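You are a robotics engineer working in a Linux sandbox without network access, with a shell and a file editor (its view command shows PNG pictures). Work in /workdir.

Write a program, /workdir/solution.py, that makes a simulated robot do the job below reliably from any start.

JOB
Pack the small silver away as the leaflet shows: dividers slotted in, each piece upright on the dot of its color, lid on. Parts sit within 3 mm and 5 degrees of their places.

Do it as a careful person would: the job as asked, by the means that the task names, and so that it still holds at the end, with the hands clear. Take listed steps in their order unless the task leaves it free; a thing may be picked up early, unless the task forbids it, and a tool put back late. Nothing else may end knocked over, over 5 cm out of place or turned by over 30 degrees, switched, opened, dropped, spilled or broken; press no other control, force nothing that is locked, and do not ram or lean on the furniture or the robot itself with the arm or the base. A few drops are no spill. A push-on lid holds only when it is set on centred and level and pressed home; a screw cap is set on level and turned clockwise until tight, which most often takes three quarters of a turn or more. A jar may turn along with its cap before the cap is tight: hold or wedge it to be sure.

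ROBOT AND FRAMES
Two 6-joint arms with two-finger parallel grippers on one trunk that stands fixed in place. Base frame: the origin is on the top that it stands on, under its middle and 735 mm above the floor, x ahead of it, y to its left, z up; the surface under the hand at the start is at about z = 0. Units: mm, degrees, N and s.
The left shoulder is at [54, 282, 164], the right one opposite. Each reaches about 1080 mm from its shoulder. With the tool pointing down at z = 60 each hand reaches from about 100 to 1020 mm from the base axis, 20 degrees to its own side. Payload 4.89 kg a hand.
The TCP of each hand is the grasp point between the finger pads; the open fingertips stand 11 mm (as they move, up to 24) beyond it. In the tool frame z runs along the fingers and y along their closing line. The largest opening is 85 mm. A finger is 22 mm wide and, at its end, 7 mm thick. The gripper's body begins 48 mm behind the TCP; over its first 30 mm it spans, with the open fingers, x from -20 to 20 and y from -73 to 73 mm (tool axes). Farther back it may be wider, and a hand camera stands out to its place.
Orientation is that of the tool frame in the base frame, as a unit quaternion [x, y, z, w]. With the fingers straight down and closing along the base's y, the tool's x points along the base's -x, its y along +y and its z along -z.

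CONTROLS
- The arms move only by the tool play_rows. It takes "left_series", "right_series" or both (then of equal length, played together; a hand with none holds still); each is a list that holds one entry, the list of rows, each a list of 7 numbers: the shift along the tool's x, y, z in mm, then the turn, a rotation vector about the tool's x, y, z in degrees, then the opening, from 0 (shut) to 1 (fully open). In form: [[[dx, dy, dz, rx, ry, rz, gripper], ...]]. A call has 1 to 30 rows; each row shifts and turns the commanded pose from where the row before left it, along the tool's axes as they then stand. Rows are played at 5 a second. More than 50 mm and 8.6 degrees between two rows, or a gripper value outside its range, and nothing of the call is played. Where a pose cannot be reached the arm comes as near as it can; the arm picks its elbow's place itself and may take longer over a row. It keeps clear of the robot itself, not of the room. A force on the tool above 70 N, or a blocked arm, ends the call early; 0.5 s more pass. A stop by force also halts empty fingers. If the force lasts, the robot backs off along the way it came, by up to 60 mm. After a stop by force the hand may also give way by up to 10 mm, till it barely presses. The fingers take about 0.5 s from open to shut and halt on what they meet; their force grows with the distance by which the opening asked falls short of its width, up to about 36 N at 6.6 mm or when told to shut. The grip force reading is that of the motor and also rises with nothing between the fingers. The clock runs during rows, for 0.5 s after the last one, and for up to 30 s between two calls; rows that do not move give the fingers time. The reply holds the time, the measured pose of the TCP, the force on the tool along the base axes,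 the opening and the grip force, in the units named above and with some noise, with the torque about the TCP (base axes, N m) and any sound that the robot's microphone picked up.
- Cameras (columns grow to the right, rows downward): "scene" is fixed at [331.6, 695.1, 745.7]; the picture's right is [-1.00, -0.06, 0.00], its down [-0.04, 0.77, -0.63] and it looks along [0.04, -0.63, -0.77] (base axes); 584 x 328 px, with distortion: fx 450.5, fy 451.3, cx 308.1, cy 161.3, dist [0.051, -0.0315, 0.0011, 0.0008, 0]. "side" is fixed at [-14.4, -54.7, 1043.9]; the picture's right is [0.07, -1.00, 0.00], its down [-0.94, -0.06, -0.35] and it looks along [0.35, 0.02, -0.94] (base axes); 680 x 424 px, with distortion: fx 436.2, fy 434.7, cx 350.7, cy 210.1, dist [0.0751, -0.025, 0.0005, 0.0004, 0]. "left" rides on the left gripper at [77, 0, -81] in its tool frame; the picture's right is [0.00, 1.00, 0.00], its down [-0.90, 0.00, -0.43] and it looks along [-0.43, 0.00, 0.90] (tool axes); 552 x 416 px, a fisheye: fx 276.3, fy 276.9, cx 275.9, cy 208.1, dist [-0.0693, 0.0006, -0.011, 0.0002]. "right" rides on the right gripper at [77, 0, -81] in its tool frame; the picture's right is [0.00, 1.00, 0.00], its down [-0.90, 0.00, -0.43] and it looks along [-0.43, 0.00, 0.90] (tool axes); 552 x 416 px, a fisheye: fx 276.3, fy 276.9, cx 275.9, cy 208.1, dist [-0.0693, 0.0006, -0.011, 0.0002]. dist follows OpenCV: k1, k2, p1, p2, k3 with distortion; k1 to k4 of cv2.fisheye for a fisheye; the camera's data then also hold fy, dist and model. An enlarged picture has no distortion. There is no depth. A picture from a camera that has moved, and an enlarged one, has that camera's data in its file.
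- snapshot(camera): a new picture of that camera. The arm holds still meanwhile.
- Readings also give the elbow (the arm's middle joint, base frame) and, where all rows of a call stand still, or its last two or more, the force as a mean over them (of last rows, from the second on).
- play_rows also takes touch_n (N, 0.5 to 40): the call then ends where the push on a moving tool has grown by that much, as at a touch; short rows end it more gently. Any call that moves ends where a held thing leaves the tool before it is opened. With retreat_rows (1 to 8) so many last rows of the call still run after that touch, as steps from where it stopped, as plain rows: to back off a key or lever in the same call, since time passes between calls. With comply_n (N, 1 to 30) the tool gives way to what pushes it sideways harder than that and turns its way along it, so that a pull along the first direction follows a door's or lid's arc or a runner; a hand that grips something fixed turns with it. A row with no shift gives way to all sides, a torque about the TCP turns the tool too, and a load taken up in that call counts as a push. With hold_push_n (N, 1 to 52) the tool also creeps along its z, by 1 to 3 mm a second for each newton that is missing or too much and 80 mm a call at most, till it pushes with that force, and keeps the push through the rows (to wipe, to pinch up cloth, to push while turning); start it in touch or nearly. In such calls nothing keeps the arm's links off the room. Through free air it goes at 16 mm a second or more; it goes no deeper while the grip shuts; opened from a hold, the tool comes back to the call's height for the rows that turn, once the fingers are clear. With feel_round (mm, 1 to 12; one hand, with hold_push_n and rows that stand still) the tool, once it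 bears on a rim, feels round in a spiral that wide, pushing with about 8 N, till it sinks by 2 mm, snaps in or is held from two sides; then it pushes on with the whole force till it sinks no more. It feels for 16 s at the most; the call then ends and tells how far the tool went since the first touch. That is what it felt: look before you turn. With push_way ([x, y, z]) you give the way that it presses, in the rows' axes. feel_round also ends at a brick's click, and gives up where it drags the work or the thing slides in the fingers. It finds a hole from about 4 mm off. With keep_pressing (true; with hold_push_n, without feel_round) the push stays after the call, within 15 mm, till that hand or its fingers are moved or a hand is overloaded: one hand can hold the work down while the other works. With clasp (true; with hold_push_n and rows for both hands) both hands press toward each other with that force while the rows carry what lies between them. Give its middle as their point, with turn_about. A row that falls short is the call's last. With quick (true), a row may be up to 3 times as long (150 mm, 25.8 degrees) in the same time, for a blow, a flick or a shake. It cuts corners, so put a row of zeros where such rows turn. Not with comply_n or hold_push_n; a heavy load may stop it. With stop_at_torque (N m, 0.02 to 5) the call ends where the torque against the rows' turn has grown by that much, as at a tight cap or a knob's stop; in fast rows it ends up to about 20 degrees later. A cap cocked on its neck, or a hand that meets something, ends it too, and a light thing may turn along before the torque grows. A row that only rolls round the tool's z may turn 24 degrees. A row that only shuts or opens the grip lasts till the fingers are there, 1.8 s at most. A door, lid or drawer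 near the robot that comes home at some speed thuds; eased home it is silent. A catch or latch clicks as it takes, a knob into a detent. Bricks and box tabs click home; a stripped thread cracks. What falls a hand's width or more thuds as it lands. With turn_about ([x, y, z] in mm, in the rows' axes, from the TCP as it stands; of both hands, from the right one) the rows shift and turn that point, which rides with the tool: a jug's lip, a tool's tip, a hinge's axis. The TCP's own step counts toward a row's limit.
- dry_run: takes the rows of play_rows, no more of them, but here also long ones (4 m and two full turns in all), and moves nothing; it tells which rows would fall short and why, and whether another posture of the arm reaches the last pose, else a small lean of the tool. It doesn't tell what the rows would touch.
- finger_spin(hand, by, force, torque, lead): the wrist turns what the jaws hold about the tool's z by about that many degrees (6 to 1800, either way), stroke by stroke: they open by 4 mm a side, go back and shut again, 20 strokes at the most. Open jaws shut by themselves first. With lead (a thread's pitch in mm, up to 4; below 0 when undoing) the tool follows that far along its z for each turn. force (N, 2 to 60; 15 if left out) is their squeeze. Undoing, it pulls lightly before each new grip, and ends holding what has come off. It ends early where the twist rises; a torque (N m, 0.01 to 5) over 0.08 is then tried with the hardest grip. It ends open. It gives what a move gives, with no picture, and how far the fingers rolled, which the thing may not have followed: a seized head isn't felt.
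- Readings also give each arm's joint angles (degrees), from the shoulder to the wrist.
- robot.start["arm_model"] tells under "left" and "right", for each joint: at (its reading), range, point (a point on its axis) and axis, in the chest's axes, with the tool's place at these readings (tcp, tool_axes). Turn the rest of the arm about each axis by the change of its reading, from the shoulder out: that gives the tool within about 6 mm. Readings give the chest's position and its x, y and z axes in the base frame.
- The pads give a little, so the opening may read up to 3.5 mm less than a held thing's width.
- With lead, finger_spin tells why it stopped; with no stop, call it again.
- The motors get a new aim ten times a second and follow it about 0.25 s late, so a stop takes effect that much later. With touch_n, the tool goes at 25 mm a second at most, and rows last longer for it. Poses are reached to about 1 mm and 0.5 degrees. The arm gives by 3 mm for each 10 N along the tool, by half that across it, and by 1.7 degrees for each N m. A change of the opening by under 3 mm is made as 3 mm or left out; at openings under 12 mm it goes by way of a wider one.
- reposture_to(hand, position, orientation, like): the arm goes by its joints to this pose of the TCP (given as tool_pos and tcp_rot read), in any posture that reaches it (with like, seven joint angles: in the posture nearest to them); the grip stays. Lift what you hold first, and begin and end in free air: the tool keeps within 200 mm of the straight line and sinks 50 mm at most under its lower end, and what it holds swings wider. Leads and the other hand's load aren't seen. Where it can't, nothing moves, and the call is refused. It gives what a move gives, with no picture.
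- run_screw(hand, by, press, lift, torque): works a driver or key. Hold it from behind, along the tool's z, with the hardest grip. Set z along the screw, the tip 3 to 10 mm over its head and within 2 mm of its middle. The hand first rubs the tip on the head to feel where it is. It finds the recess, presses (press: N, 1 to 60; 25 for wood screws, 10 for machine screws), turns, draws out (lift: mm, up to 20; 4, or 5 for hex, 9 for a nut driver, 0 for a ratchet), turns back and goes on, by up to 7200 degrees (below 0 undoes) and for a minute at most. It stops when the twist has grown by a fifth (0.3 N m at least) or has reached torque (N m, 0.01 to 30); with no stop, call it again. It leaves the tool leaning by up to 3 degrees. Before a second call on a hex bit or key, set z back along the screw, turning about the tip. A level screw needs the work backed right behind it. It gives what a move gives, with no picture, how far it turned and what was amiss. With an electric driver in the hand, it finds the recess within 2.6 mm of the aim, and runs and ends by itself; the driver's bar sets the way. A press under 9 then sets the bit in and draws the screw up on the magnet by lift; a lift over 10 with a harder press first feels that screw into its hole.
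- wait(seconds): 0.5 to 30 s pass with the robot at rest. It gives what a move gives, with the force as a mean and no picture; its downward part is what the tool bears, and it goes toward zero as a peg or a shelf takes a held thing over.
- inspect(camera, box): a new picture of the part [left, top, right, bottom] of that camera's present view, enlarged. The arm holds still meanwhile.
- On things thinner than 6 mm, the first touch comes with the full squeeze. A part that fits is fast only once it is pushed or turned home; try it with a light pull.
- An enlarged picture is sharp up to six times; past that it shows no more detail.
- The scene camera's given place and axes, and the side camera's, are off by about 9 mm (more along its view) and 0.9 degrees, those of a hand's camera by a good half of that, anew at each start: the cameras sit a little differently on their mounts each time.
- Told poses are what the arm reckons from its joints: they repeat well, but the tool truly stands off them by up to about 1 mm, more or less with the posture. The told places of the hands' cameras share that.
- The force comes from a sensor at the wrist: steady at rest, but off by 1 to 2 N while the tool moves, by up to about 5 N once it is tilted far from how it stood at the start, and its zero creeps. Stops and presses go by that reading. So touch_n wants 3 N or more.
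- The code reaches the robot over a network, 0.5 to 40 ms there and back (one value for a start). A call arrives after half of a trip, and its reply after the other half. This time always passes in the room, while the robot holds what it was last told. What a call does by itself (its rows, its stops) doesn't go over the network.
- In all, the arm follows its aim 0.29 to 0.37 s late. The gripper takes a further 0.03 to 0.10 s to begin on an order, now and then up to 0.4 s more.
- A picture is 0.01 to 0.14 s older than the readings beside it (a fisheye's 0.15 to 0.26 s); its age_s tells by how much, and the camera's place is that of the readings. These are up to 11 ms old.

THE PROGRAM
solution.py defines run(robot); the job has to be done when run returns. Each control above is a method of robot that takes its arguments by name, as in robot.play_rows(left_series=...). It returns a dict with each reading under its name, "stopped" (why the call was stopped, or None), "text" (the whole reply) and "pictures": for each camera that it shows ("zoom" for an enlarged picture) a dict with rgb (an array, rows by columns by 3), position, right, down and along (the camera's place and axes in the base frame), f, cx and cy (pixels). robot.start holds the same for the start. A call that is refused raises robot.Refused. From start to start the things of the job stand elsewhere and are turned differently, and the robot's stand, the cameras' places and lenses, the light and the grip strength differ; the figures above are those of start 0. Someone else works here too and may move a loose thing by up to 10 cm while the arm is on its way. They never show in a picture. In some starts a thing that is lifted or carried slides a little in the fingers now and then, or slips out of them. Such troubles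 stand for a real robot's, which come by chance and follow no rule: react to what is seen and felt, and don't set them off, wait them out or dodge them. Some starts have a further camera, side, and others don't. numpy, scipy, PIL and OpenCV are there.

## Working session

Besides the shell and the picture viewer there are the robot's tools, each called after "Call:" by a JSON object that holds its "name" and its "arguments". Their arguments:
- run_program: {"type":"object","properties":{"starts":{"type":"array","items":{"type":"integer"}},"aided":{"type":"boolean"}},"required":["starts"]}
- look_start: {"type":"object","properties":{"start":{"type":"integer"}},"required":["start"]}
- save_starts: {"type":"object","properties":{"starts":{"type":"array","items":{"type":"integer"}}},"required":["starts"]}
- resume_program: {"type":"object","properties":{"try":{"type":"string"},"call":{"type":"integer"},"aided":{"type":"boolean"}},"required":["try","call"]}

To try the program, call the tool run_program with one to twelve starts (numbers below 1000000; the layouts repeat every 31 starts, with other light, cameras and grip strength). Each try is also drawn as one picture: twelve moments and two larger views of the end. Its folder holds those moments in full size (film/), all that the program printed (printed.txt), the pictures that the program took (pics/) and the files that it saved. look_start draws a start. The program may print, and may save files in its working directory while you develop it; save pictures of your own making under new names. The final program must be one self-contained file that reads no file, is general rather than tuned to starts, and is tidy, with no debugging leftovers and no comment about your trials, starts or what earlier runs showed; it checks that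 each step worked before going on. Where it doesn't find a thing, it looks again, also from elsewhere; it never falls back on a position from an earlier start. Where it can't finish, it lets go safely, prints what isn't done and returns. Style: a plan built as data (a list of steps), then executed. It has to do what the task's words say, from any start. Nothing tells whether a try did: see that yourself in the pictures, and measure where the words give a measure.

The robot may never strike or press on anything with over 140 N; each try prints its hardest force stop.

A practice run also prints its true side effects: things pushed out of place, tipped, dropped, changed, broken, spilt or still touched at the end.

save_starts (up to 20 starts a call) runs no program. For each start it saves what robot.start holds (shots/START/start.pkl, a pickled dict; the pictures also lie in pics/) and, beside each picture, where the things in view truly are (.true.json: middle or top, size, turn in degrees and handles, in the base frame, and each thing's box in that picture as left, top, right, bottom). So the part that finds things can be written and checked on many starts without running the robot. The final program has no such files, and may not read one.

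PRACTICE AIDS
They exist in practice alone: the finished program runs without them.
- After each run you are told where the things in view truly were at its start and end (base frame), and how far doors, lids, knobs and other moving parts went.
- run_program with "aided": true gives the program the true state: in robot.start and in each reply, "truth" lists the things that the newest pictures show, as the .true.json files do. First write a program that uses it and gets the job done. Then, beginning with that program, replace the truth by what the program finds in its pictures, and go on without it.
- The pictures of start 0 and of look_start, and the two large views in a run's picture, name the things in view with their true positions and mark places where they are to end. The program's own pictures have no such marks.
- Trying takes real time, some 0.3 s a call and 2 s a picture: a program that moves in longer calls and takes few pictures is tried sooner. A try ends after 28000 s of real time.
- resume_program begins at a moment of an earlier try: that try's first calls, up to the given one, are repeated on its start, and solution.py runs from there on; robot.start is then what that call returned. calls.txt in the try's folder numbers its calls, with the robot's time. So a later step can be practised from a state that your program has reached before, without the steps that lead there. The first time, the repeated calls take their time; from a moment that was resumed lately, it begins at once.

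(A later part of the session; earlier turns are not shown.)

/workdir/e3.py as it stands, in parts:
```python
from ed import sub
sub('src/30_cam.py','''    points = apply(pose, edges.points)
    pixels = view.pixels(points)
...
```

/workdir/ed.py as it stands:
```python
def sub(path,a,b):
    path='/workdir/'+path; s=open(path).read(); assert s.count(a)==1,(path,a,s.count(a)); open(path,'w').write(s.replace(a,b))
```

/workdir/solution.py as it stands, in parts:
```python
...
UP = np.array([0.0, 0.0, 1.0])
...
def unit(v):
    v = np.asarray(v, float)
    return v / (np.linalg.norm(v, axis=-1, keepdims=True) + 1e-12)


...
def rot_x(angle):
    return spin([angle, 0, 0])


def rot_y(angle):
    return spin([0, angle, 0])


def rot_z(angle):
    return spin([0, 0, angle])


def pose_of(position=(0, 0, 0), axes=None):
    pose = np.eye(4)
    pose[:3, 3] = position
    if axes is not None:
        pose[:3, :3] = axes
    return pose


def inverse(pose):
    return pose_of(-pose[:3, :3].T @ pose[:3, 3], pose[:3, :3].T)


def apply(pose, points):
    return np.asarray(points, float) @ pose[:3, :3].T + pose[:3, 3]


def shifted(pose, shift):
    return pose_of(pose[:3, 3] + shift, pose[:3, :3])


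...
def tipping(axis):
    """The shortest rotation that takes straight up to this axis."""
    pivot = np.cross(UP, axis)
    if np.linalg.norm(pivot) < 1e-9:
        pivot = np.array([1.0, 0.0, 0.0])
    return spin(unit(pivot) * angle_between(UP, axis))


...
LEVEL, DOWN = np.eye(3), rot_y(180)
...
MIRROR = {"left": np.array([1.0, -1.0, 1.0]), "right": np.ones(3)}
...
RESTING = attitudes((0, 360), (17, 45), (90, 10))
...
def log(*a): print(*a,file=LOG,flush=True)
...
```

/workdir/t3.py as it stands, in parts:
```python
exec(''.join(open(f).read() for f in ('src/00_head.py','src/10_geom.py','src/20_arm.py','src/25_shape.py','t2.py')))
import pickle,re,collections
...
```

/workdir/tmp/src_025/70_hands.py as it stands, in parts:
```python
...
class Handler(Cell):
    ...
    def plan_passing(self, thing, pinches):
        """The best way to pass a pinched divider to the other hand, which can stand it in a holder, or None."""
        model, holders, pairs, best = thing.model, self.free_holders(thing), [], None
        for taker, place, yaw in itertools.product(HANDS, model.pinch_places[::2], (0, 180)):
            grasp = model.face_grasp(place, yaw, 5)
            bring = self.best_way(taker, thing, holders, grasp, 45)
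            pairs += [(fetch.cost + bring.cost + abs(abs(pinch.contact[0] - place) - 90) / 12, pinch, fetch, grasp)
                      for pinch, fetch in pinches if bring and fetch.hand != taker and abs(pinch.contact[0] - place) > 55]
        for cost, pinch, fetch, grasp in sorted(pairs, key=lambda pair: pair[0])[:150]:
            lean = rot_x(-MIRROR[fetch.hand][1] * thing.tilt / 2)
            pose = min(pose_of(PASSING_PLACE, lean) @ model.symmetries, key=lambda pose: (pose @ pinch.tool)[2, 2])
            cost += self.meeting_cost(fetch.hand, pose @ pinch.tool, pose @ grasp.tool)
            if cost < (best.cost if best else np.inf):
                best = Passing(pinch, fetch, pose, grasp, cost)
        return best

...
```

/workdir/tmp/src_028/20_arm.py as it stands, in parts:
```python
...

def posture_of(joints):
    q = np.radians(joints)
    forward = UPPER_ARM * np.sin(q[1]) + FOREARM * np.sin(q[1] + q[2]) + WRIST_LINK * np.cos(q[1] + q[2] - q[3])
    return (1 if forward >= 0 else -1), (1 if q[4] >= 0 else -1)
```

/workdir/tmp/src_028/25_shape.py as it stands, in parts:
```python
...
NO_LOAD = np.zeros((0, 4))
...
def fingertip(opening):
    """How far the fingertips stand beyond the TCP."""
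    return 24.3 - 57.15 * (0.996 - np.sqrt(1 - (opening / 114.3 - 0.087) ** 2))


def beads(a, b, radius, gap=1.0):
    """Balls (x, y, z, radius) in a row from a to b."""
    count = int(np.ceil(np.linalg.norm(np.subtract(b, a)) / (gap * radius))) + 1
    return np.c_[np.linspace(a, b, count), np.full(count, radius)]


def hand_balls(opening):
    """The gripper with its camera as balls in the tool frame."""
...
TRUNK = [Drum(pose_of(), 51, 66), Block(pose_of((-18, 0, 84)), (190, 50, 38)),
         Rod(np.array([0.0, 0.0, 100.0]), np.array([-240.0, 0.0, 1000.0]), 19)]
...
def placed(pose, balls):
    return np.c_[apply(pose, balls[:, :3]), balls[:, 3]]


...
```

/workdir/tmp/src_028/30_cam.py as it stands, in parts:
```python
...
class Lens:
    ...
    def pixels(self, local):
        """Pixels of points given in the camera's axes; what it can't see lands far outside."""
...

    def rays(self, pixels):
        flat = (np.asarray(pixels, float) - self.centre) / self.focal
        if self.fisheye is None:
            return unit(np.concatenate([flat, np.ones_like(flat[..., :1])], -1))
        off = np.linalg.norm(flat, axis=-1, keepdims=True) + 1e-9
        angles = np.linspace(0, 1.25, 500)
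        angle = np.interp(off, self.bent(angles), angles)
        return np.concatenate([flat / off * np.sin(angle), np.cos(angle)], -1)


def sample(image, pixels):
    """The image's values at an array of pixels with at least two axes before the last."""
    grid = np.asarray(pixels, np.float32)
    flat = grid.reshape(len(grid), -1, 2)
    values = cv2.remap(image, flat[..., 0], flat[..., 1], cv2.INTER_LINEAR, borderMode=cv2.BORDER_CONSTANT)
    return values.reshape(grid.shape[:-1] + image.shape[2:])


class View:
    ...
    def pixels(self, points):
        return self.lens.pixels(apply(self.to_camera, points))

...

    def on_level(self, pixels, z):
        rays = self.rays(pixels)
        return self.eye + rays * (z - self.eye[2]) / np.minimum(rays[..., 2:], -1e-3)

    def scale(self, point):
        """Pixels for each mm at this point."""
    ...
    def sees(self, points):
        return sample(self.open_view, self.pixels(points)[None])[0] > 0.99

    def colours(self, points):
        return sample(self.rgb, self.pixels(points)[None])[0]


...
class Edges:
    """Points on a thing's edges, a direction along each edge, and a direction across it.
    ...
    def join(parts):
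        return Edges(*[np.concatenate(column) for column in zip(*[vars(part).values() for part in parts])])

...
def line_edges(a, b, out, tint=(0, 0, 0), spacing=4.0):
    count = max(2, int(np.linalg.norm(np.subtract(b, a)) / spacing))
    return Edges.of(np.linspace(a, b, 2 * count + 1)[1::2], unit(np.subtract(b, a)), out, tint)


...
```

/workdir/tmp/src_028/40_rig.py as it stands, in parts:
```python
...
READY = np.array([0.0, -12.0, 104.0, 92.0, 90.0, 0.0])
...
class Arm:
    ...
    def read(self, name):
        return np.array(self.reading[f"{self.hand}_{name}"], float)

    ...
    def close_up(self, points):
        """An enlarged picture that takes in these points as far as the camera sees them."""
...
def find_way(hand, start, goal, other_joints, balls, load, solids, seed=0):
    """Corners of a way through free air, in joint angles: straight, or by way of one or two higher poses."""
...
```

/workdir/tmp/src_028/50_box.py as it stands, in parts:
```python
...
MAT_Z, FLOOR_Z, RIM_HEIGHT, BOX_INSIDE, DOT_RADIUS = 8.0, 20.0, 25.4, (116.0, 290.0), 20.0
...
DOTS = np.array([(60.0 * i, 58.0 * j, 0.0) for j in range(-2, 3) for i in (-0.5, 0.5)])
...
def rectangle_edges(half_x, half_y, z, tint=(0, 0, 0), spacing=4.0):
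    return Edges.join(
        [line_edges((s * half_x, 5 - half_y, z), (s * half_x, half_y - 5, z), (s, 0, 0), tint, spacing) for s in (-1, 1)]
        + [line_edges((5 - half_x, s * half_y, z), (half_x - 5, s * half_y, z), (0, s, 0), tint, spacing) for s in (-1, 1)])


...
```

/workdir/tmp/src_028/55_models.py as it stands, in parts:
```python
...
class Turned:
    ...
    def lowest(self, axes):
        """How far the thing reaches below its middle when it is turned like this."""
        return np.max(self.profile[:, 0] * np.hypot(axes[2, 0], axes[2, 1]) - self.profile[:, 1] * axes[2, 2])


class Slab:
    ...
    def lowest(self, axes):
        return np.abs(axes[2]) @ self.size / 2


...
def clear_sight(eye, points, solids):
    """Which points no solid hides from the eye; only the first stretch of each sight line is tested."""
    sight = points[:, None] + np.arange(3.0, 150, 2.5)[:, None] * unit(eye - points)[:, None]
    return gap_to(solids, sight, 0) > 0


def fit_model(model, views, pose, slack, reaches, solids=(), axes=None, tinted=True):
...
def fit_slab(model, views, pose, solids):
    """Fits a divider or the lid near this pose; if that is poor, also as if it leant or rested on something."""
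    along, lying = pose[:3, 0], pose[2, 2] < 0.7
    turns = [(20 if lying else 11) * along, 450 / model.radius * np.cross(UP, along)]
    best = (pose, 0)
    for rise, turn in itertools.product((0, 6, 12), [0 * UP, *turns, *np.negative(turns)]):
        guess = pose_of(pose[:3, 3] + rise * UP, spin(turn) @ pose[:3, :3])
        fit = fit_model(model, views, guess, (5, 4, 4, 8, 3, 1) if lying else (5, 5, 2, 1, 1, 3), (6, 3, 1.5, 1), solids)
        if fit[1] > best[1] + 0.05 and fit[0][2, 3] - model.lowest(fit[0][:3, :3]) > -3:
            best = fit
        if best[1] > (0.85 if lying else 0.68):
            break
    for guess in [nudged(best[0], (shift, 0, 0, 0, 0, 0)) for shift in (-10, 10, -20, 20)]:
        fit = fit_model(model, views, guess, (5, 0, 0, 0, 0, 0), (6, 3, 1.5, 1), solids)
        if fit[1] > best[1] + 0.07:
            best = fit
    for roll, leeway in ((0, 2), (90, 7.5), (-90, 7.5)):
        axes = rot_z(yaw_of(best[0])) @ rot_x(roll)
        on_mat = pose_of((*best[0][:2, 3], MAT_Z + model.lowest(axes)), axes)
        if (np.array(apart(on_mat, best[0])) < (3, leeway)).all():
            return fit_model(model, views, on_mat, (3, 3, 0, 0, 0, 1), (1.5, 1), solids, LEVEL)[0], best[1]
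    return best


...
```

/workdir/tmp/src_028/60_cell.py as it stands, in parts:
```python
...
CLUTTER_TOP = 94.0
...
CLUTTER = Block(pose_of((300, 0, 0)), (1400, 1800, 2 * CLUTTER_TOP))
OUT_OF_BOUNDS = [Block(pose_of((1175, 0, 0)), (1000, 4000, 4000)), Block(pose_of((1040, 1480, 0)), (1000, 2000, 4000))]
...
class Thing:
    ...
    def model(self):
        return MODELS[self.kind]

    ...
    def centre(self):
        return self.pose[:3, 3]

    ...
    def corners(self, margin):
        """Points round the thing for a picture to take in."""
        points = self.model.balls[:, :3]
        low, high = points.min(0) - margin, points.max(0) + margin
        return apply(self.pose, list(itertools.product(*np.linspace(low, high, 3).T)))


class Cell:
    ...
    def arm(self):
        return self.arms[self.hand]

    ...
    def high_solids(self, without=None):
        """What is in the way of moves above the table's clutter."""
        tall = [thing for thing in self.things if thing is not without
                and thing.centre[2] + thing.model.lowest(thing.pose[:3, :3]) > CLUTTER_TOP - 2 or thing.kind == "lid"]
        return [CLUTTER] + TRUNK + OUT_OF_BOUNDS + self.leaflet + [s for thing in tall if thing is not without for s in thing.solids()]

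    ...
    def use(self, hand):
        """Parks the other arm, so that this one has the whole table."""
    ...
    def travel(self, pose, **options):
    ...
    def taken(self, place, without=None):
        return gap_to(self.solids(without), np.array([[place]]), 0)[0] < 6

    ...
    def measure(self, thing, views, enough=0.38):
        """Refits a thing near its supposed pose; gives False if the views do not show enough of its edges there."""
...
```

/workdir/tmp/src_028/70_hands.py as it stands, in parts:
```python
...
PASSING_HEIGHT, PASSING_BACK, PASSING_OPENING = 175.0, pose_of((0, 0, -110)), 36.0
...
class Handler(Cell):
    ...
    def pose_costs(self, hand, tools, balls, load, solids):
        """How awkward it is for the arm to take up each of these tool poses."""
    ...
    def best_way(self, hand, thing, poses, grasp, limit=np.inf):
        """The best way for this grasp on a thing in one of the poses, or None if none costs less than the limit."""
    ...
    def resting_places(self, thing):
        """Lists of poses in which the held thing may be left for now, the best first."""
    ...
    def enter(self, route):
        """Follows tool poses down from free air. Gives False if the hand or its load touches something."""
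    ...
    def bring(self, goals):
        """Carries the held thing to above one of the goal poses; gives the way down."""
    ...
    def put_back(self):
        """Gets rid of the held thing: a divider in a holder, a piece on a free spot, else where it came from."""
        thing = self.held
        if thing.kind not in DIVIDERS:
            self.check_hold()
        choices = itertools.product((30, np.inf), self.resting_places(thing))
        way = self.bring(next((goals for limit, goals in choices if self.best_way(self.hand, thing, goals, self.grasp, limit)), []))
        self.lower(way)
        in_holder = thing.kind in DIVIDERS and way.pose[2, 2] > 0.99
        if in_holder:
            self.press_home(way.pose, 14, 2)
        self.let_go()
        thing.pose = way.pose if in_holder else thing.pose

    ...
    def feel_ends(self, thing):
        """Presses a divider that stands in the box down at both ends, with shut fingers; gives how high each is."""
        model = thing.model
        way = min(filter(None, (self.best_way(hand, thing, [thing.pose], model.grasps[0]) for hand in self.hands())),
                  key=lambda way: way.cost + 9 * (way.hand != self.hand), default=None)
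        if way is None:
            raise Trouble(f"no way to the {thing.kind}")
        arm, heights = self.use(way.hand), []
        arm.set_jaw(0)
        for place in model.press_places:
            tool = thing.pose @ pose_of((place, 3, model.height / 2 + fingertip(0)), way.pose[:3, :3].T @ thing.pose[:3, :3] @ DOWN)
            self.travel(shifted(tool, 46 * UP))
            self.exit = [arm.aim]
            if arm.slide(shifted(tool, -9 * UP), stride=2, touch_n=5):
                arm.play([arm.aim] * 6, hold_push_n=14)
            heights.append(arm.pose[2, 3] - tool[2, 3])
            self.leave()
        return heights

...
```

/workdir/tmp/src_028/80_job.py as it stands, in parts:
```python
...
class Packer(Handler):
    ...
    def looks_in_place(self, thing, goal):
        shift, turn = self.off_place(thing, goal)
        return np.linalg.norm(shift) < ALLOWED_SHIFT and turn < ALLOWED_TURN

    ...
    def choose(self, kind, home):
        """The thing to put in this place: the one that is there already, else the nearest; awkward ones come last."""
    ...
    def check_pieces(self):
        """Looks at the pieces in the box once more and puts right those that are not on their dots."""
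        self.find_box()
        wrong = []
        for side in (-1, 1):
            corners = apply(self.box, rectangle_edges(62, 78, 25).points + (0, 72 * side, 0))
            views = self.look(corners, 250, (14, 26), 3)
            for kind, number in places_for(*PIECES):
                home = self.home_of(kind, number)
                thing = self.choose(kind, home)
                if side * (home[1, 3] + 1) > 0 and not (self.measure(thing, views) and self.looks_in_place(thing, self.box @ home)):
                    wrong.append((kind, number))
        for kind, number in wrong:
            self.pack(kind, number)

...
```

```bash
cd /workdir && python3 - <<'EOF'
from ed import sub
s=open('src/20_arm.py').read()
i=s.index('def posture_of'); open('src/20_arm.py','w').write(s[:i])
sub('src/30_cam.py','''    def on_level(self, pixels, z):
        rays = self.rays(pixels)
        return self.eye + rays * (z - self.eye[2]) / np.minimum(rays[..., 2:], -1e-3)

''','')
EOF
grep -n "\.rays(" src/*.py | cut -c1-140; awk 'length>120{print FILENAME":"FNR": "$0}' src/*.py
```

```text
src/30_cam.py:69:        rays = self.lens.rays(np.dstack([columns, rows]))
src/30_cam.py:83:        return self.lens.rays(pixels) @ self.pose[:3, :3].T
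src/25_shape.py:119:     """Room left beyond what is needed between this arm, with the load's balls at its tool, and the rest of the robot."""
src/40_rig.py:167:         legs = [find_way(hand, a, b, other_joints, balls, load, solids, seed) for a, b in ((start, READY), (READY, goal))]
src/50_box.py:13:         [line_edges((s * half_x, 5 - half_y, z), (s * half_x, half_y - 5, z), (s, 0, 0), tint, spacing) for s in (-1, 1)]
src/50_box.py:14:         + [line_edges((5 - half_x, s * half_y, z), (half_x - 5, s * half_y, z), (0, s, 0), tint, spacing) for s in (-1, 1)])
src/50_box.py:33:     return (np.abs(x) < 52) & (np.abs(y) < 139), np.min([np.hypot(x - dot[0], y - dot[1]) for dot in DOTS], 0) > DOT_RADIUS
src/55_models.py:57:         section = np.concatenate([np.c_[s, np.tile(unit(s[-1] - s[0])[::-1] * (1, -1), (len(s), 1))] for s in stretches])
src/55_models.py:61:         self.balls = np.concatenate([beads(*[(self.radius - 4) * way + s * (self.height / 2 - 4) * UP for s in (-1, 1)], 5, 3)
src/55_models.py:181:         """The pose of a lying divider, or the same turned about, whichever has the notches where the views show them."""
src/55_models.py:183:             return sum(np.abs(view.colours(apply(pose, self.notches)) - view.colours(apply(pose, self.notches + (9, 0, 0)))).sum()
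src/55_models.py:194:         strip = np.log(sample(view.rgb, view.pixels(apply(pose, np.dstack([mark + x, y, 0 * x + self.height / 2])))) + 15)
src/55_models.py:198:         slope = ndimage.gaussian_filter1d(strip[middle - 2:middle + 3].mean(0), 1 / step, axis=0, order=1, mode="nearest")
src/55_models.py:247:         fit = fit_model(model, views, guess, (5, 4, 4, 8, 3, 1) if lying else (5, 5, 2, 1, 1, 3), (6, 3, 1.5, 1), solids)
src/55_models.py:270:         shown = ((unit(view.eye - points) * normals).sum(1) > 0.25) & view.sees(points) & clear_sight(view.eye, points, solids)
src/55_models.py:288:     """Fits a thing that may have turned about the pads' closing line or sunk; `pads` is the tool's frame at the contact."""
src/55_models.py:293:     near, steady = fit_model(model, [view], pose, (1, 1, 0, 0, 0, 0), (1.2, 0.8), axes=tipping(unit(view.eye - pose[:3, 3])))
src/60_cell.py:86:         return [CLUTTER] + TRUNK + OUT_OF_BOUNDS + self.leaflet + [s for thing in tall if thing is not without for s in thing.solids()]
src/60_cell.py:140:         ways = np.array([rot_z(start + yaw) @ rot_y(slant) @ UP for slant in slants for yaw in range(0, 360, 30 if slant else 360)])
src/60_cell.py:316:             found = score > 0.12 and share > max(enough, 0.5 * (turns is RESTING)) and not self.taken(pose[:3, 3], thing)
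src/70_hands.py:39:     return np.concatenate([np.linspace(a, b, 2 + int(np.linalg.norm(b - a) / stride))[1:] for a, b in zip(shifts, shifts[1:])])
src/70_hands.py:78:         return [[0 * UP, rise * UP]] + [[0 * UP, 4 * UP, 4 * UP + aside, aside * (1, 1, 0) + rise * UP] for aside in asides]
src/70_hands.py:173:             cost = self.pose_costs(hand, path, hand_balls(0), NO_LOAD, solids).max() + abs(place) / 8 + (hand != self.hand)
src/70_hands.py:201:                       for pinch, fetch in pinches if bring and fetch.hand != taker and abs(pinch.contact[0] - place) > 55]
src/70_hands.py:205:                 held_out = pose_of((x + ahead, share * y, PASSING_HEIGHT), rot_x(-MIRROR[fetch.hand][1] * thing.tilt / 2))
src/70_hands.py:232:         """Looks for a resting thing from where the hand is, and refits its place if it is small enough to show whole."""
src/70_hands.py:234:         pose, share = fit_model(thing.model, views, thing.pose, (3, 3, 0, 0, 0, 2), (4, 2, 1.2, 0.8), self.solids(thing), LEVEL)
src/70_hands.py:370:         return self.enter([shifted(tool, shift) for shift in way.shifts[:0:-1] if shift[2] > height] + [shifted(tool, height * UP)])
src/70_hands.py:438:         way = self.bring(next((goals for limit, goals in choices if self.best_way(self.hand, thing, goals, self.grasp, limit)), []))
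src/70_hands.py:449:         self.travel(pose @ self.grasp.tool, load=placed(inverse(self.grasp.tool), thing.model.balls), without=thing, stride=25)
src/70_hands.py:510:             tool = thing.pose @ pose_of((place, 3, model.height / 2 + fingertip(0)), way.pose[:3, :3].T @ thing.pose[:3, :3] @ DOWN)
src/80_job.py:62:         return min((thing for thing in self.things if thing.kind == kind and (thing.home is None or np.allclose(thing.home, home))),
src/80_job.py:105:                 if side * (home[1, 3] + 1) > 0 and not (self.measure(thing, views) and self.looks_in_place(thing, self.box @ home)):
```

```bash
cd /workdir && cat > e4.py <<'EOF'
from ed import sub
sub('src/30_cam.py','''    def rays(self, pixels):
        return self.lens.rays(pixels) @ self.pose[:3, :3].T

''','')
sub('src/25_shape.py','"""Room left beyond what is needed between this arm, with the load\'s balls at its tool, and the rest of the robot."""','"""The room to spare between this arm, with the load\'s balls at its tool, and the rest of the robot."""')
sub('src/40_rig.py','''        legs = [find_way(hand, a, b, other_joints, balls, load, solids, seed) for a, b in ((start, READY), (READY, goal))]''',
'''        legs = [find_way(hand, a, b, other_joints, balls, load, solids, seed)
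                for a, b in ((start, READY), (READY, goal))]''')
sub('src/50_box.py','''    return Edges.join(
        [line_edges((s * half_x, 5 - half_y, z), (s * half_x, half_y - 5, z), (s, 0, 0), tint, spacing) for s in (-1, 1)]
        + [line_edges((5 - half_x, s * half_y, z), (half_x - 5, s * half_y, z), (0, s, 0), tint, spacing) for s in (-1, 1)])''',
'''    sides = [((s * half_x, 5 - half_y, z), (s * half_x, half_y - 5, z), (s, 0, 0)) for s in (-1, 1)]
    sides += [((5 - half_x, s * half_y, z), (half_x - 5, s * half_y, z), (0, s, 0)) for s in (-1, 1)]
    return Edges.join([line_edges(*side, tint, spacing) for side in sides])''')
sub('src/50_box.py','''    return (np.abs(x) < 52) & (np.abs(y) < 139), np.min([np.hypot(x - dot[0], y - dot[1]) for dot in DOTS], 0) > DOT_RADIUS''',
'''    to_dot = np.min([np.hypot(x - dot[0], y - dot[1]) for dot in DOTS], 0)
    return (np.abs(x) < 52) & (np.abs(y) < 139), to_dot > DOT_RADIUS''')
sub('src/55_models.py','''        section = np.concatenate([np.c_[s, np.tile(unit(s[-1] - s[0])[::-1] * (1, -1), (len(s), 1))] for s in stretches])''',
'''        section = np.concatenate([np.c_[s, np.tile(unit(s[-1] - s[0])[::-1] * (1, -1), (len(s), 1))]
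                                  for s in stretches])''')
sub('src/55_models.py','''        self.balls = np.concatenate([beads(*[(self.radius - 4) * way + s * (self.height / 2 - 4) * UP for s in (-1, 1)], 5, 3)
                                     for way in around[::5]])''',
'''        half = (self.height / 2 - 4) * UP
        self.balls = np.concatenate([beads(out - half, out + half, 5, 3) for out in (self.radius - 4) * around[::5]])''')
sub('src/55_models.py','''"""The pose of a lying divider, or the same turned about, whichever has the notches where the views show them."""
        def gaps(pose):
            return sum(np.abs(view.colours(apply(pose, self.notches)) - view.colours(apply(pose, self.notches + (9, 0, 0)))).sum()
                       for view in views)''',
'''"""A lying divider's pose, or the same turned about, whichever has the notches where the views show them."""
        def gaps(pose):
            notches, beside = apply(pose, self.notches), apply(pose, self.notches + (9, 0, 0))
            return sum(np.abs(view.colours(notches) - view.colours(beside)).sum() for view in views)''')
sub('src/55_models.py','''        strip = np.log(sample(view.rgb, view.pixels(apply(pose, np.dstack([mark + x, y, 0 * x + self.height / 2])))) + 15)''',
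'''        top = apply(pose, np.dstack([mark + x, y, 0 * x + self.height / 2]))
        strip = np.log(sample(view.rgb, view.pixels(top)) + 15)''')
sub('src/55_models.py','''        slope = ndimage.gaussian_filter1d(strip[middle - 2:middle + 3].mean(0), 1 / step, axis=0, order=1, mode="nearest")''',
'''        edge = strip[middle - 2:middle + 3].mean(0)
        slope = ndimage.gaussian_filter1d(edge, 1 / step, axis=0, order=1, mode="nearest")''')
sub('src/55_models.py','''    best = (pose, 0)
    for rise, turn''','''    slack, best = (5, 4, 4, 8, 3, 1) if lying else (5, 5, 2, 1, 1, 3), (pose, 0)
    for rise, turn''')
sub('src/55_models.py','guess, (5, 4, 4, 8, 3, 1) if lying else (5, 5, 2, 1, 1, 3), (6, 3, 1.5, 1), solids)','guess, slack, (6, 3, 1.5, 1), solids)')
sub('src/55_models.py','''        shown = ((unit(view.eye - points) * normals).sum(1) > 0.25) & view.sees(points) & clear_sight(view.eye, points, solids)''',
'''        facing = (unit(view.eye - points) * normals).sum(1) > 0.25
        shown = facing & view.sees(points) & clear_sight(view.eye, points, solids)''')
sub('src/55_models.py','''"""Fits a thing that may have turned about the pads' closing line or sunk; `pads` is the tool's frame at the contact."""''',
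'''"""Fits a held thing that may have turned or sunk between the pads; `pads` is the tool's frame at the contact."""''')
sub('src/55_models.py','''    near, steady = fit_model(model, [view], pose, (1, 1, 0, 0, 0, 0), (1.2, 0.8), axes=tipping(unit(view.eye - pose[:3, 3])))''',
'''    line_of_sight = tipping(unit(view.eye - pose[:3, 3]))
    near, steady = fit_model(model, [view], pose, (1, 1, 0, 0, 0, 0), (1.2, 0.8), axes=line_of_sight)''')
sub('src/60_cell.py','''        tall = [thing for thing in self.things if thing is not without
                and thing.centre[2] + thing.model.lowest(thing.pose[:3, :3]) > CLUTTER_TOP - 2 or thing.kind == "lid"]
        return [CLUTTER] + TRUNK + OUT_OF_BOUNDS + self.leaflet + [s for thing in tall if thing is not without for s in thing.solids()]''',
'''        tall = [solid for thing in self.things if thing is not without for solid in thing.solids()
                if thing.kind == "lid" or thing.centre[2] + thing.model.lowest(thing.pose[:3, :3]) > CLUTTER_TOP - 2]
        return [CLUTTER] + TRUNK + OUT_OF_BOUNDS + self.leaflet + tall''')
sub('src/60_cell.py','''        ways = np.array([rot_z(start + yaw) @ rot_y(slant) @ UP for slant in slants for yaw in range(0, 360, 30 if slant else 360)])''',
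'''        ways = np.array([rot_z(start + yaw) @ rot_y(slant) @ UP
                         for slant in slants for yaw in range(0, 360, 30 if slant else 360)])''')
sub('src/60_cell.py','''            found = score > 0.12 and share > max(enough, 0.5 * (turns is RESTING)) and not self.taken(pose[:3, 3], thing)
            if found and (pose''','''            clear = score > 0.12 and share > max(enough, 0.5 * (turns is RESTING))
            found = clear and not self.taken(pose[:3, 3], thing)
            if found and (pose''')
sub('src/70_hands.py','''    return np.concatenate([np.linspace(a, b, 2 + int(np.linalg.norm(b - a) / stride))[1:] for a, b in zip(shifts, shifts[1:])])''',
'''    return np.concatenate([np.linspace(a, b, 2 + int(np.linalg.norm(b - a) / stride))[1:]
                           for a, b in zip(shifts, shifts[1:])])''')
sub('src/70_hands.py','''        return [[0 * UP, rise * UP]] + [[0 * UP, 4 * UP, 4 * UP + aside, aside * (1, 1, 0) + rise * UP] for aside in asides]''',
'''        detours = [[0 * UP, 4 * UP, 4 * UP + aside, aside * (1, 1, 0) + rise * UP] for aside in asides]
        return [[0 * UP, rise * UP], *detours]''')
sub('src/70_hands.py','''            cost = self.pose_costs(hand, path, hand_balls(0), NO_LOAD, solids).max() + abs(place) / 8 + (hand != self.hand)''',
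'''            cost = self.pose_costs(hand, path, hand_balls(0), NO_LOAD, solids).max()
            cost += abs(place) / 8 + (hand != self.hand)''')
sub('src/70_hands.py','''                      for pinch, fetch in pinches if bring and fetch.hand != taker and abs(pinch.contact[0] - place) > 55]''',
'''                      for pinch, fetch in pinches
                      if bring and fetch.hand != taker and abs(pinch.contact[0] - place) > 55]''')
sub('src/70_hands.py','''                held_out = pose_of((x + ahead, share * y, PASSING_HEIGHT), rot_x(-MIRROR[fetch.hand][1] * thing.tilt / 2))''',
'''                lean = rot_x(-MIRROR[fetch.hand][1] * thing.tilt / 2)
                held_out = pose_of((x + ahead, share * y, PASSING_HEIGHT), lean)''')
sub('src/70_hands.py','''"""Looks for a resting thing from where the hand is, and refits its place if it is small enough to show whole."""
        views = [self.arm.close_up(thing.corners(8))]
        pose, share = fit_model(thing.model, views, thing.pose, (3, 3, 0, 0, 0, 2), (4, 2, 1.2, 0.8), self.solids(thing), LEVEL)''',
'''"""Looks for a resting thing from where the hand is, and refits its place if it is small enough to see whole."""
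        views, solids = [self.arm.close_up(thing.corners(8))], self.solids(thing)
        pose, share = fit_model(thing.model, views, thing.pose, (3, 3, 0, 0, 0, 2), (4, 2, 1.2, 0.8), solids, LEVEL)''')
sub('src/70_hands.py','''        return self.enter([shifted(tool, shift) for shift in way.shifts[:0:-1] if shift[2] > height] + [shifted(tool, height * UP)])''',
'''        shifts = [shift for shift in way.shifts[:0:-1] if shift[2] > height] + [height * UP]
        return self.enter([shifted(tool, shift) for shift in shifts])''')
sub('src/70_hands.py','''        choices = itertools.product((30, np.inf), self.resting_places(thing))
        way = self.bring(next((goals for limit, goals in choices if self.best_way(self.hand, thing, goals, self.grasp, limit)), []))''',
'''        choices = (goals for limit, goals in itertools.product((30, np.inf), self.resting_places(thing))
                   if self.best_way(self.hand, thing, goals, self.grasp, limit))
        way = self.bring(next(choices, []))''')
sub('src/70_hands.py','''        self.travel(pose @ self.grasp.tool, load=placed(inverse(self.grasp.tool), thing.model.balls), without=thing, stride=25)''',
'''        load = placed(inverse(self.grasp.tool), thing.model.balls)
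        self.travel(pose @ self.grasp.tool, load=load, without=thing, stride=25)''')
sub('src/70_hands.py','''        arm, heights = self.use(way.hand), []
''','''        arm, axes, heights = self.use(way.hand), way.pose[:3, :3].T @ thing.pose[:3, :3] @ DOWN, []
''')
sub('src/70_hands.py','fingertip(0)), way.pose[:3, :3].T @ thing.pose[:3, :3] @ DOWN)','fingertip(0)), axes)')
sub('src/80_job.py','''        return min((thing for thing in self.things if thing.kind == kind and (thing.home is None or np.allclose(thing.home, home))),
                   key=trouble)''','''        free = [thing for thing in self.things if thing.home is None or np.allclose(thing.home, home)]
        return min((thing for thing in free if thing.kind == kind), key=trouble)''')
sub('src/80_job.py','''                thing = self.choose(kind, home)
                if side * (home[1, 3] + 1) > 0 and not (self.measure(thing, views) and self.looks_in_place(thing, self.box @ home)):
''','''                thing, in_view = self.choose(kind, home), side * (home[1, 3] + 1) > 0
                if in_view and not (self.measure(thing, views) and self.looks_in_place(thing, self.box @ home)):
''')
EOF
python3 e4.py && python3 unused.py && cat src/*.py > solution.py && python3 - <<'EOF'
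import glob,numpy as np
old={};new={}
exec(''.join(open(f).read() for f in sorted(glob.glob('tmp/src_028/*.py'))),old)
exec(open('solution.py').read(),new)
for k in old['MODELS']: assert np.allclose(old['MODELS'][k].balls,new['MODELS'][k].balls),k
assert np.allclose(old['RIM_EDGES'].points,new['RIM_EDGES'].points) and np.allclose(old['RIM_EDGES'].out,new['RIM_EDGES'].out)
print('same'); print([s.name for s in new['make_plan']()])
EOF
grep -n "open(\|pickle\|truth" solution.py | head; cp solution.py tmp/final_030.py
```

```text
unused defs ['run']
unused attrs set()
2420 lines; >120: 0 >130: 0 max 120
['# Its frame lies in the middle of its floor, with y along its length.', "# A thing's frame lies at its middle, with z up when it stands as it should.", "home: np.ndarray = None  # its place in the box's frame, once it is packed", 'snags: int = 0  # how often no way was found to take it']
same
['find the box and the things', 'pack long divider 1 of 1', 'pack short divider 1 of 4', 'pack short divider 2 of 4', 'pack short divider 3 of 4', 'pack short divider 4 of 4', 'pack cup 1 of 6', 'pack cup 2 of 6', 'pack cup 3 of 6', 'pack cup 4 of 6', 'pack cup 5 of 6', 'pack cup 6 of 6', 'pack pepper pot 1 of 2', 'pack pepper pot 2 of 2', 'pack salt cellar 1 of 2', 'pack salt cellar 2 of 2', 'check the pieces and put the lid on', 'take the hands away']
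```

Call:
{"name": "run_program", "arguments": {"starts": [200,201,202,203,204,205]}}

```text
start 200: the program ran to its end; ended at 1684 s after 1116 calls; force stops 0; side effects: none; picture: runs/030_start200/film.png
truly, at the start (base frame, mm): long divider middle [315.0, 157.0, 23.0], turned 0.0 degrees; short divider middle [240.0, 217.0, 23.0], turned 0.0 degrees; short divider middle [240.0, 277.0, 23.0], turned 0.0 degrees; short divider middle [390.0, 217.0, 23.0], turned 0.0 degrees; short divider middle [390.0, 277.0, 23.0], turned 0.0 degrees; salt cellar middle [193.0, -390.0, 32.0], turned -1.0 degrees; cordial cup middle [120.0, -241.0, 19.0], turned 74.0 degrees; cordial cup middle [350.0, -443.0, 36.0], turned -22.0 degrees; cordial cup middle [352.0, -273.0, 36.0], turned 73.0 degrees; pepper pot middle [84.0, -144.0, 28.0], turned -6.0 degrees; pepper pot middle [461.0, -389.0, 36.0], turned 157.0 degrees; cordial cup middle [3.0, -298.0, 28.0], turned -157.0 degrees; cordial cup middle [261.0, -447.0, 36.0], turned -69.0 degrees; cordial cup middle [351.0, -333.0, 36.0], turned -90.0 degrees; salt cellar middle [429.0, -258.0, 32.0], turned -90.0 degrees; storage box lid middle [403.0, -53.0, 52.0], turned -90.0 degrees
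truly, at the end (base frame, mm): long divider middle [236.0, -52.0, 35.0], turned -90.0 degrees; short divider middle [236.0, -140.0, 35.0], turned 0.0 degrees; short divider middle [236.0, -23.0, 35.0], turned 0.0 degrees; short divider middle [236.0, -82.0, 35.0], turned 0.0 degrees; short divider middle [236.0, 35.0, 35.0], turned 0.0 degrees; salt cellar middle [204.0, -170.0, 44.0], turned -128.0 degrees; cordial cup middle [265.0, 4.0, 48.0], turned 153.0 degrees; cordial cup middle [265.0, -53.0, 48.0], turned 59.0 degrees; cordial cup middle [205.0, -110.0, 48.0], turned 119.0 degrees; pepper pot middle [265.0, -170.0, 48.0], turned 69.0 degrees; pepper pot middle [206.0, 63.0, 48.0], turned -148.0 degrees; cordial cup middle [206.0, -54.0, 48.0], turned -120.0 degrees; cordial cup middle [206.0, 6.0, 48.0], turned -16.0 degrees; cordial cup middle [265.0, -111.0, 48.0], turned -89.0 degrees; salt cellar middle [265.0, 63.0, 44.0], turned -113.0 degrees; storage box lid middle [236.0, -52.0, 63.0], turned -90.0 degrees
pack cup 6 of 6: the right arm can't get down there
pack cup 6 of 6: the left arm was stopped in row 6 (left hand): the held thing left the tool; the commanded pose is now the measured one
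The box is packed and its lid is on.

start 201: the program ran to its end; ended at 3983 s after 2840 calls; force stops 0; side effects: none; picture: runs/030_start201/film.png
truly, at the start (base frame, mm): long divider middle [315.0, 257.0, 23.0], turned 0.0 degrees; short divider middle [240.0, 317.0, 23.0], turned 0.0 degrees; short divider middle [240.0, 377.0, 23.0], turned 0.0 degrees; short divider middle [390.0, 317.0, 23.0], turned 0.0 degrees; short divider middle [390.0, 377.0, 23.0], turned 0.0 degrees; salt cellar middle [217.0, -244.0, 32.0], turned -40.0 degrees; cordial cup middle [81.0, -92.0, 28.0], turned -168.0 degrees; cordial cup middle [428.0, -327.0, 36.0], turned -135.0 degrees; cordial cup middle [351.0, -158.0, 36.0], turned -90.0 degrees; pepper pot middle [139.0, -225.0, 32.0], turned -9.0 degrees; pepper pot middle [314.0, -344.0, 36.0], turned 71.0 degrees; cordial cup middle [109.0, -285.0, 18.0], turned 79.0 degrees; cordial cup middle [248.0, -312.0, 36.0], turned -141.0 degrees; cordial cup middle [222.0, -143.0, 36.0], turned 11.0 degrees; salt cellar middle [425.0, -178.0, 32.0], turned -135.0 degrees; storage box lid middle [403.0, 47.0, 52.0], turned -90.0 degrees
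truly, at the end (base frame, mm): long divider middle [235.0, 48.0, 35.0], turned -90.0 degrees; short divider middle [236.0, -39.0, 35.0], turned 0.0 degrees; short divider middle [236.0, 77.0, 35.0], turned 0.0 degrees; short divider middle [235.0, 19.0, 35.0], turned 0.0 degrees; short divider middle [236.0, 135.0, 35.0], turned 0.0 degrees; salt cellar middle [205.0, -70.0, 44.0], turned -78.0 degrees; cordial cup middle [205.0, 47.0, 48.0], turned 168.0 degrees; cordial cup middle [206.0, 106.0, 48.0], turned -110.0 degrees; cordial cup middle [265.0, -11.0, 48.0], turned -68.0 degrees; pepper pot middle [206.0, 163.0, 48.0], turned 122.0 degrees; pepper pot middle [265.0, -69.0, 48.0], turned -121.0 degrees; cordial cup middle [264.0, 105.0, 48.0], turned 71.0 degrees; cordial cup middle [265.0, 46.0, 48.0], turned -66.0 degrees; cordial cup middle [206.0, -12.0, 48.0], turned 18.0 degrees; salt cellar middle [391.0, -18.0, 97.0], turned -141.0 degrees; storage box lid middle [403.0, 47.0, 52.0], turned -90.0 degrees
pack salt cellar 2 of 2: the left arm was stopped in row 8 (left hand): the held thing left the tool; the commanded pose is now the measured one
pack salt cellar 2 of 2: a salt cellar is not where it was
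pack salt cellar 2 of 2: not found: salt cellar
pack salt cellar 2 of 2: not found: salt cellar
pack salt cellar 2 of 2: not found: salt cellar
pack salt cellar 2 of 2: not found: salt cellar
pack salt cellar 2 of 2: not found: salt cellar
pack salt cellar 2 of 2: not found: salt cellar
pack salt cellar 2 of 2: not found: salt cellar
pack salt cellar 2 of 2: not found: salt cellar
pack salt cellar 2 of 2: not found: salt cellar
pack salt cellar 2 of 2: not found: salt cellar
pack salt cellar 2 of 2: not found: salt cellar
pack salt cellar 2 of 2: not found: salt cellar
Not done: pack salt cellar 2 of 2; check the pieces and put the lid on

start 202: the program ran to its end; ended at 1625 s after 1138 calls; force stops 0; side effects: none; picture: runs/030_start202/film.png
truly, at the start (base frame, mm): long divider middle [315.0, 257.0, 23.0], turned 0.0 degrees; short divider middle [240.0, 317.0, 23.0], turned 0.0 degrees; short divider middle [240.0, 377.0, 23.0], turned 0.0 degrees; short divider middle [390.0, 317.0, 23.0], turned 0.0 degrees; short divider middle [390.0, 377.0, 23.0], turned 0.0 degrees; salt cellar middle [48.0, -201.0, 24.0], turned -113.0 degrees; cordial cup middle [169.0, -174.0, 36.0], turned 4.0 degrees; cordial cup middle [397.0, -243.0, 36.0], turned 83.0 degrees; cordial cup middle [351.0, -158.0, 36.0], turned -90.0 degrees; pepper pot middle [299.0, -190.0, 36.0], turned 1.0 degrees; pepper pot middle [385.0, -301.0, 36.0], turned -91.0 degrees; cordial cup middle [95.0, 29.0, 28.0], turned -61.0 degrees; cordial cup middle [232.0, -383.0, 18.0], turned 3.0 degrees; cordial cup middle [93.0, -130.0, 28.0], turned -116.0 degrees; salt cellar middle [429.0, -158.0, 32.0], turned -90.0 degrees; storage box lid middle [403.0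, 47.0, 52.0], turned -90.0 degrees
truly, at the end (base frame, mm): long divider middle [235.0, 47.0, 35.0], turned -90.0 degrees; short divider middle [235.0, -40.0, 35.0], turned 0.0 degrees; short divider middle [235.0, 76.0, 35.0], turned 0.0 degrees; short divider middle [235.0, 18.0, 35.0], turned 0.0 degrees; short divider middle [236.0, 134.0, 35.0], turned 0.0 degrees; salt cellar middle [265.0, 163.0, 44.0], turned 100.0 degrees; cordial cup middle [265.0, 46.0, 48.0], turned 0.0 degrees; cordial cup middle [205.0, 105.0, 48.0], turned 114.0 degrees; cordial cup middle [266.0, -11.0, 48.0], turned -116.0 degrees; pepper pot middle [265.0, -69.0, 48.0], turned 73.0 degrees; pepper pot middle [204.0, 162.0, 48.0], turned -71.0 degrees; cordial cup middle [205.0, -11.0, 48.0], turned -73.0 degrees; cordial cup middle [266.0, 106.0, 48.0], turned -42.0 degrees; cordial cup middle [205.0, 48.0, 48.0], turned -83.0 degrees; salt cellar middle [204.0, -70.0, 44.0], turned -163.0 degrees; storage box lid middle [234.0, 47.0, 63.0], turned -90.0 degrees
pack cup 2 of 6: a cup is not where it was
pack salt cellar 1 of 2: the right arm was stopped in row 10 (right hand): the held thing left the tool; the commanded pose is now the measured one
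The box is packed and its lid is on.

start 203: the program ran to its end; ended at 1691 s after 1211 calls; force stops 0; side effects: none; picture: runs/030_start203/film.png
truly, at the start (base frame, mm): long divider middle [315.0, 157.0, 23.0], turned 0.0 degrees; short divider middle [240.0, 217.0, 23.0], turned 0.0 degrees; short divider middle [240.0, 277.0, 23.0], turned 0.0 degrees; short divider middle [390.0, 217.0, 23.0], turned 0.0 degrees; short divider middle [390.0, 277.0, 23.0], turned 0.0 degrees; salt cellar middle [317.0, -329.0, 32.0], turned 99.0 degrees; cordial cup middle [47.0, -236.0, 28.0], turned 161.0 degrees; cordial cup middle [411.0, -366.0, 36.0], turned 105.0 degrees; cordial cup middle [351.0, -258.0, 36.0], turned -90.0 degrees; pepper pot middle [189.0, -252.0, 36.0], turned 103.0 degrees; pepper pot middle [449.0, -429.0, 36.0], turned 157.0 degrees; cordial cup middle [228.0, -428.0, 36.0], turned -57.0 degrees; cordial cup middle [263.0, -262.0, 36.0], turned 70.0 degrees; salt cellar middle [458.0, -269.0, 32.0], turned -95.0 degrees; storage box lid middle [403.0, -53.0, 52.0], turned -90.0 degrees; silver box leaflet middle [603.0, -74.0, 133.0], turned -90.0 degrees
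truly, at the end (base frame, mm): long divider middle [236.0, -53.0, 35.0], turned -90.0 degrees; short divider middle [235.0, -140.0, 35.0], turned 0.0 degrees; short divider middle [236.0, -24.0, 35.0], turned 0.0 degrees; short divider middle [236.0, -82.0, 35.0], turned 0.0 degrees; short divider middle [236.0, 34.0, 35.0], turned 0.0 degrees; salt cellar middle [205.0, -169.0, 44.0], turned 136.0 degrees; cordial cup middle [205.0, -53.0, 48.0], turned 159.0 degrees; cordial cup middle [204.0, 6.0, 48.0], turned 175.0 degrees; cordial cup middle [266.0, -52.0, 48.0], turned -29.0 degrees; pepper pot middle [266.0, -169.0, 48.0], turned -14.0 degrees; pepper pot middle [205.0, 62.0, 48.0], turned -123.0 degrees; cordial cup middle [204.0, -110.0, 48.0], turned 178.0 degrees; cordial cup middle [265.0, 5.0, 48.0], turned 29.0 degrees; cordial cup middle [266.0, -111.0, 48.0], turned 78.0 degrees; salt cellar middle [265.0, 63.0, 44.0], turned -69.0 degrees; storage box lid middle [236.0, -54.0, 63.0], turned -90.0 degrees
pack salt cellar 2 of 2: the salt cellar is not between the fingers
pack salt cellar 2 of 2: a salt cellar is not where it was
check the pieces and put the lid on: the right arm was stopped in row 5 (right hand): the held thing left the tool; the commanded pose is now the measured one
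The box is packed and its lid is on.

start 204: the program ran to its end; ended at 1543 s after 1073 calls; force stops 0; side effects: none; picture: runs/030_start204/film.png
truly, at the start (base frame, mm): long divider middle [315.0, 257.0, 23.0], turned 0.0 degrees; short divider middle [240.0, 317.0, 23.0], turned 0.0 degrees; short divider middle [240.0, 377.0, 23.0], turned 0.0 degrees; short divider middle [390.0, 317.0, 23.0], turned 0.0 degrees; short divider middle [390.0, 377.0, 23.0], turned 0.0 degrees; salt cellar middle [341.0, -219.0, 32.0], turned 72.0 degrees; cordial cup middle [276.0, -258.0, 36.0], turned -21.0 degrees; cordial cup middle [389.0, -346.0, 36.0], turned 28.0 degrees; cordial cup middle [351.0, -158.0, 36.0], turned -90.0 degrees; pepper pot middle [103.0, -88.0, 28.0], turned -133.0 degrees; pepper pot middle [431.0, -286.0, 36.0], turned -87.0 degrees; cordial cup middle [2.0, -172.0, 28.0], turned 146.0 degrees; cordial cup middle [175.0, -340.0, 36.0], turned 22.0 degrees; cordial cup middle [246.0, -178.0, 36.0], turned -89.0 degrees; salt cellar middle [429.0, -158.0, 32.0], turned -90.0 degrees; storage box lid middle [403.0, 47.0, 52.0], turned -90.0 degrees
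truly, at the end (base frame, mm): long divider middle [235.0, 48.0, 35.0], turned -90.0 degrees; short divider middle [236.0, -39.0, 35.0], turned 0.0 degrees; short divider middle [236.0, 77.0, 35.0], turned 0.0 degrees; short divider middle [236.0, 18.0, 35.0], turned 0.0 degrees; short divider middle [235.0, 135.0, 35.0], turned 0.0 degrees; salt cellar middle [205.0, -70.0, 44.0], turned 64.0 degrees; cordial cup middle [265.0, 47.0, 48.0], turned 67.0 degrees; cordial cup middle [265.0, 104.0, 48.0], turned 81.0 degrees; cordial cup middle [265.0, -11.0, 48.0], turned -84.0 degrees; pepper pot middle [266.0, -69.0, 48.0], turned 170.0 degrees; pepper pot middle [205.0, 163.0, 48.0], turned -28.0 degrees; cordial cup middle [205.0, 47.0, 48.0], turned 121.0 degrees; cordial cup middle [205.0, 105.0, 48.0], turned 87.0 degrees; cordial cup middle [205.0, -11.0, 48.0], turned -64.0 degrees; salt cellar middle [264.0, 163.0, 44.0], turned -151.0 degrees; storage box lid middle [235.0, 47.0, 63.0], turned -90.0 degrees
pack pepper pot 2 of 2: a salt cellar is not where it was
The box is packed and its lid is on.

start 205: the program ran to its end; ended at 1697 s after 1148 calls; force stops 0; side effects: none; picture: runs/030_start205/film.png
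truly, at the start (base frame, mm): long divider middle [315.0, 257.0, 23.0], turned 0.0 degrees; short divider middle [240.0, 317.0, 23.0], turned 0.0 degrees; short divider middle [240.0, 377.0, 23.0], turned 0.0 degrees; short divider middle [390.0, 317.0, 23.0], turned 0.0 degrees; short divider middle [390.0, 377.0, 23.0], turned 0.0 degrees; salt cellar middle [214.0, -291.0, 32.0], turned 121.0 degrees; cordial cup middle [118.0, -54.0, 28.0], turned -164.0 degrees; cordial cup middle [461.0, -272.0, 36.0], turned -171.0 degrees; cordial cup middle [351.0, -158.0, 36.0], turned -90.0 degrees; pepper pot middle [51.0, -92.0, 28.0], turned 155.0 degrees; pepper pot middle [386.0, -374.0, 32.0], turned 177.0 degrees; cordial cup middle [191.0, -191.0, 36.0], turned -42.0 degrees; cordial cup middle [273.0, -308.0, 36.0], turned -90.0 degrees; cordial cup middle [284.0, -197.0, 36.0], turned -156.0 degrees; salt cellar middle [429.0, -158.0, 32.0], turned -90.0 degrees; storage box lid middle [403.0, 47.0, 52.0], turned -90.0 degrees
truly, at the end (base frame, mm): long divider middle [236.0, 47.0, 35.0], turned -90.0 degrees; short divider middle [236.0, -40.0, 35.0], turned 0.0 degrees; short divider middle [236.0, 18.0, 35.0], turned 0.0 degrees; short divider middle [236.0, 134.0, 35.0], turned 0.0 degrees; short divider middle [236.0, 76.0, 35.0], turned 0.0 degrees; salt cellar middle [204.0, -69.0, 44.0], turned -133.0 degrees; cordial cup middle [204.0, -11.0, 48.0], turned -113.0 degrees; cordial cup middle [265.0, 105.0, 48.0], turned -108.0 degrees; cordial cup middle [265.0, -11.0, 48.0], turned -86.0 degrees; pepper pot middle [265.0, -69.0, 48.0], turned 138.0 degrees; pepper pot middle [205.0, 164.0, 48.0], turned -137.0 degrees; cordial cup middle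 [205.0, 47.0, 48.0], turned 26.0 degrees; cordial cup middle [205.0, 105.0, 48.0], turned -24.0 degrees; cordial cup middle [265.0, 48.0, 48.0], turned -159.0 degrees; salt cellar middle [265.0, 163.0, 44.0], turned 165.0 degrees; storage box lid middle [235.0, 46.0, 63.0], turned -90.0 degrees
pack short divider 2 of 4: the right arm was stopped in row 4 (right hand): the held thing left the tool; the commanded pose is now the measured one
The box is packed and its lid is on.
```

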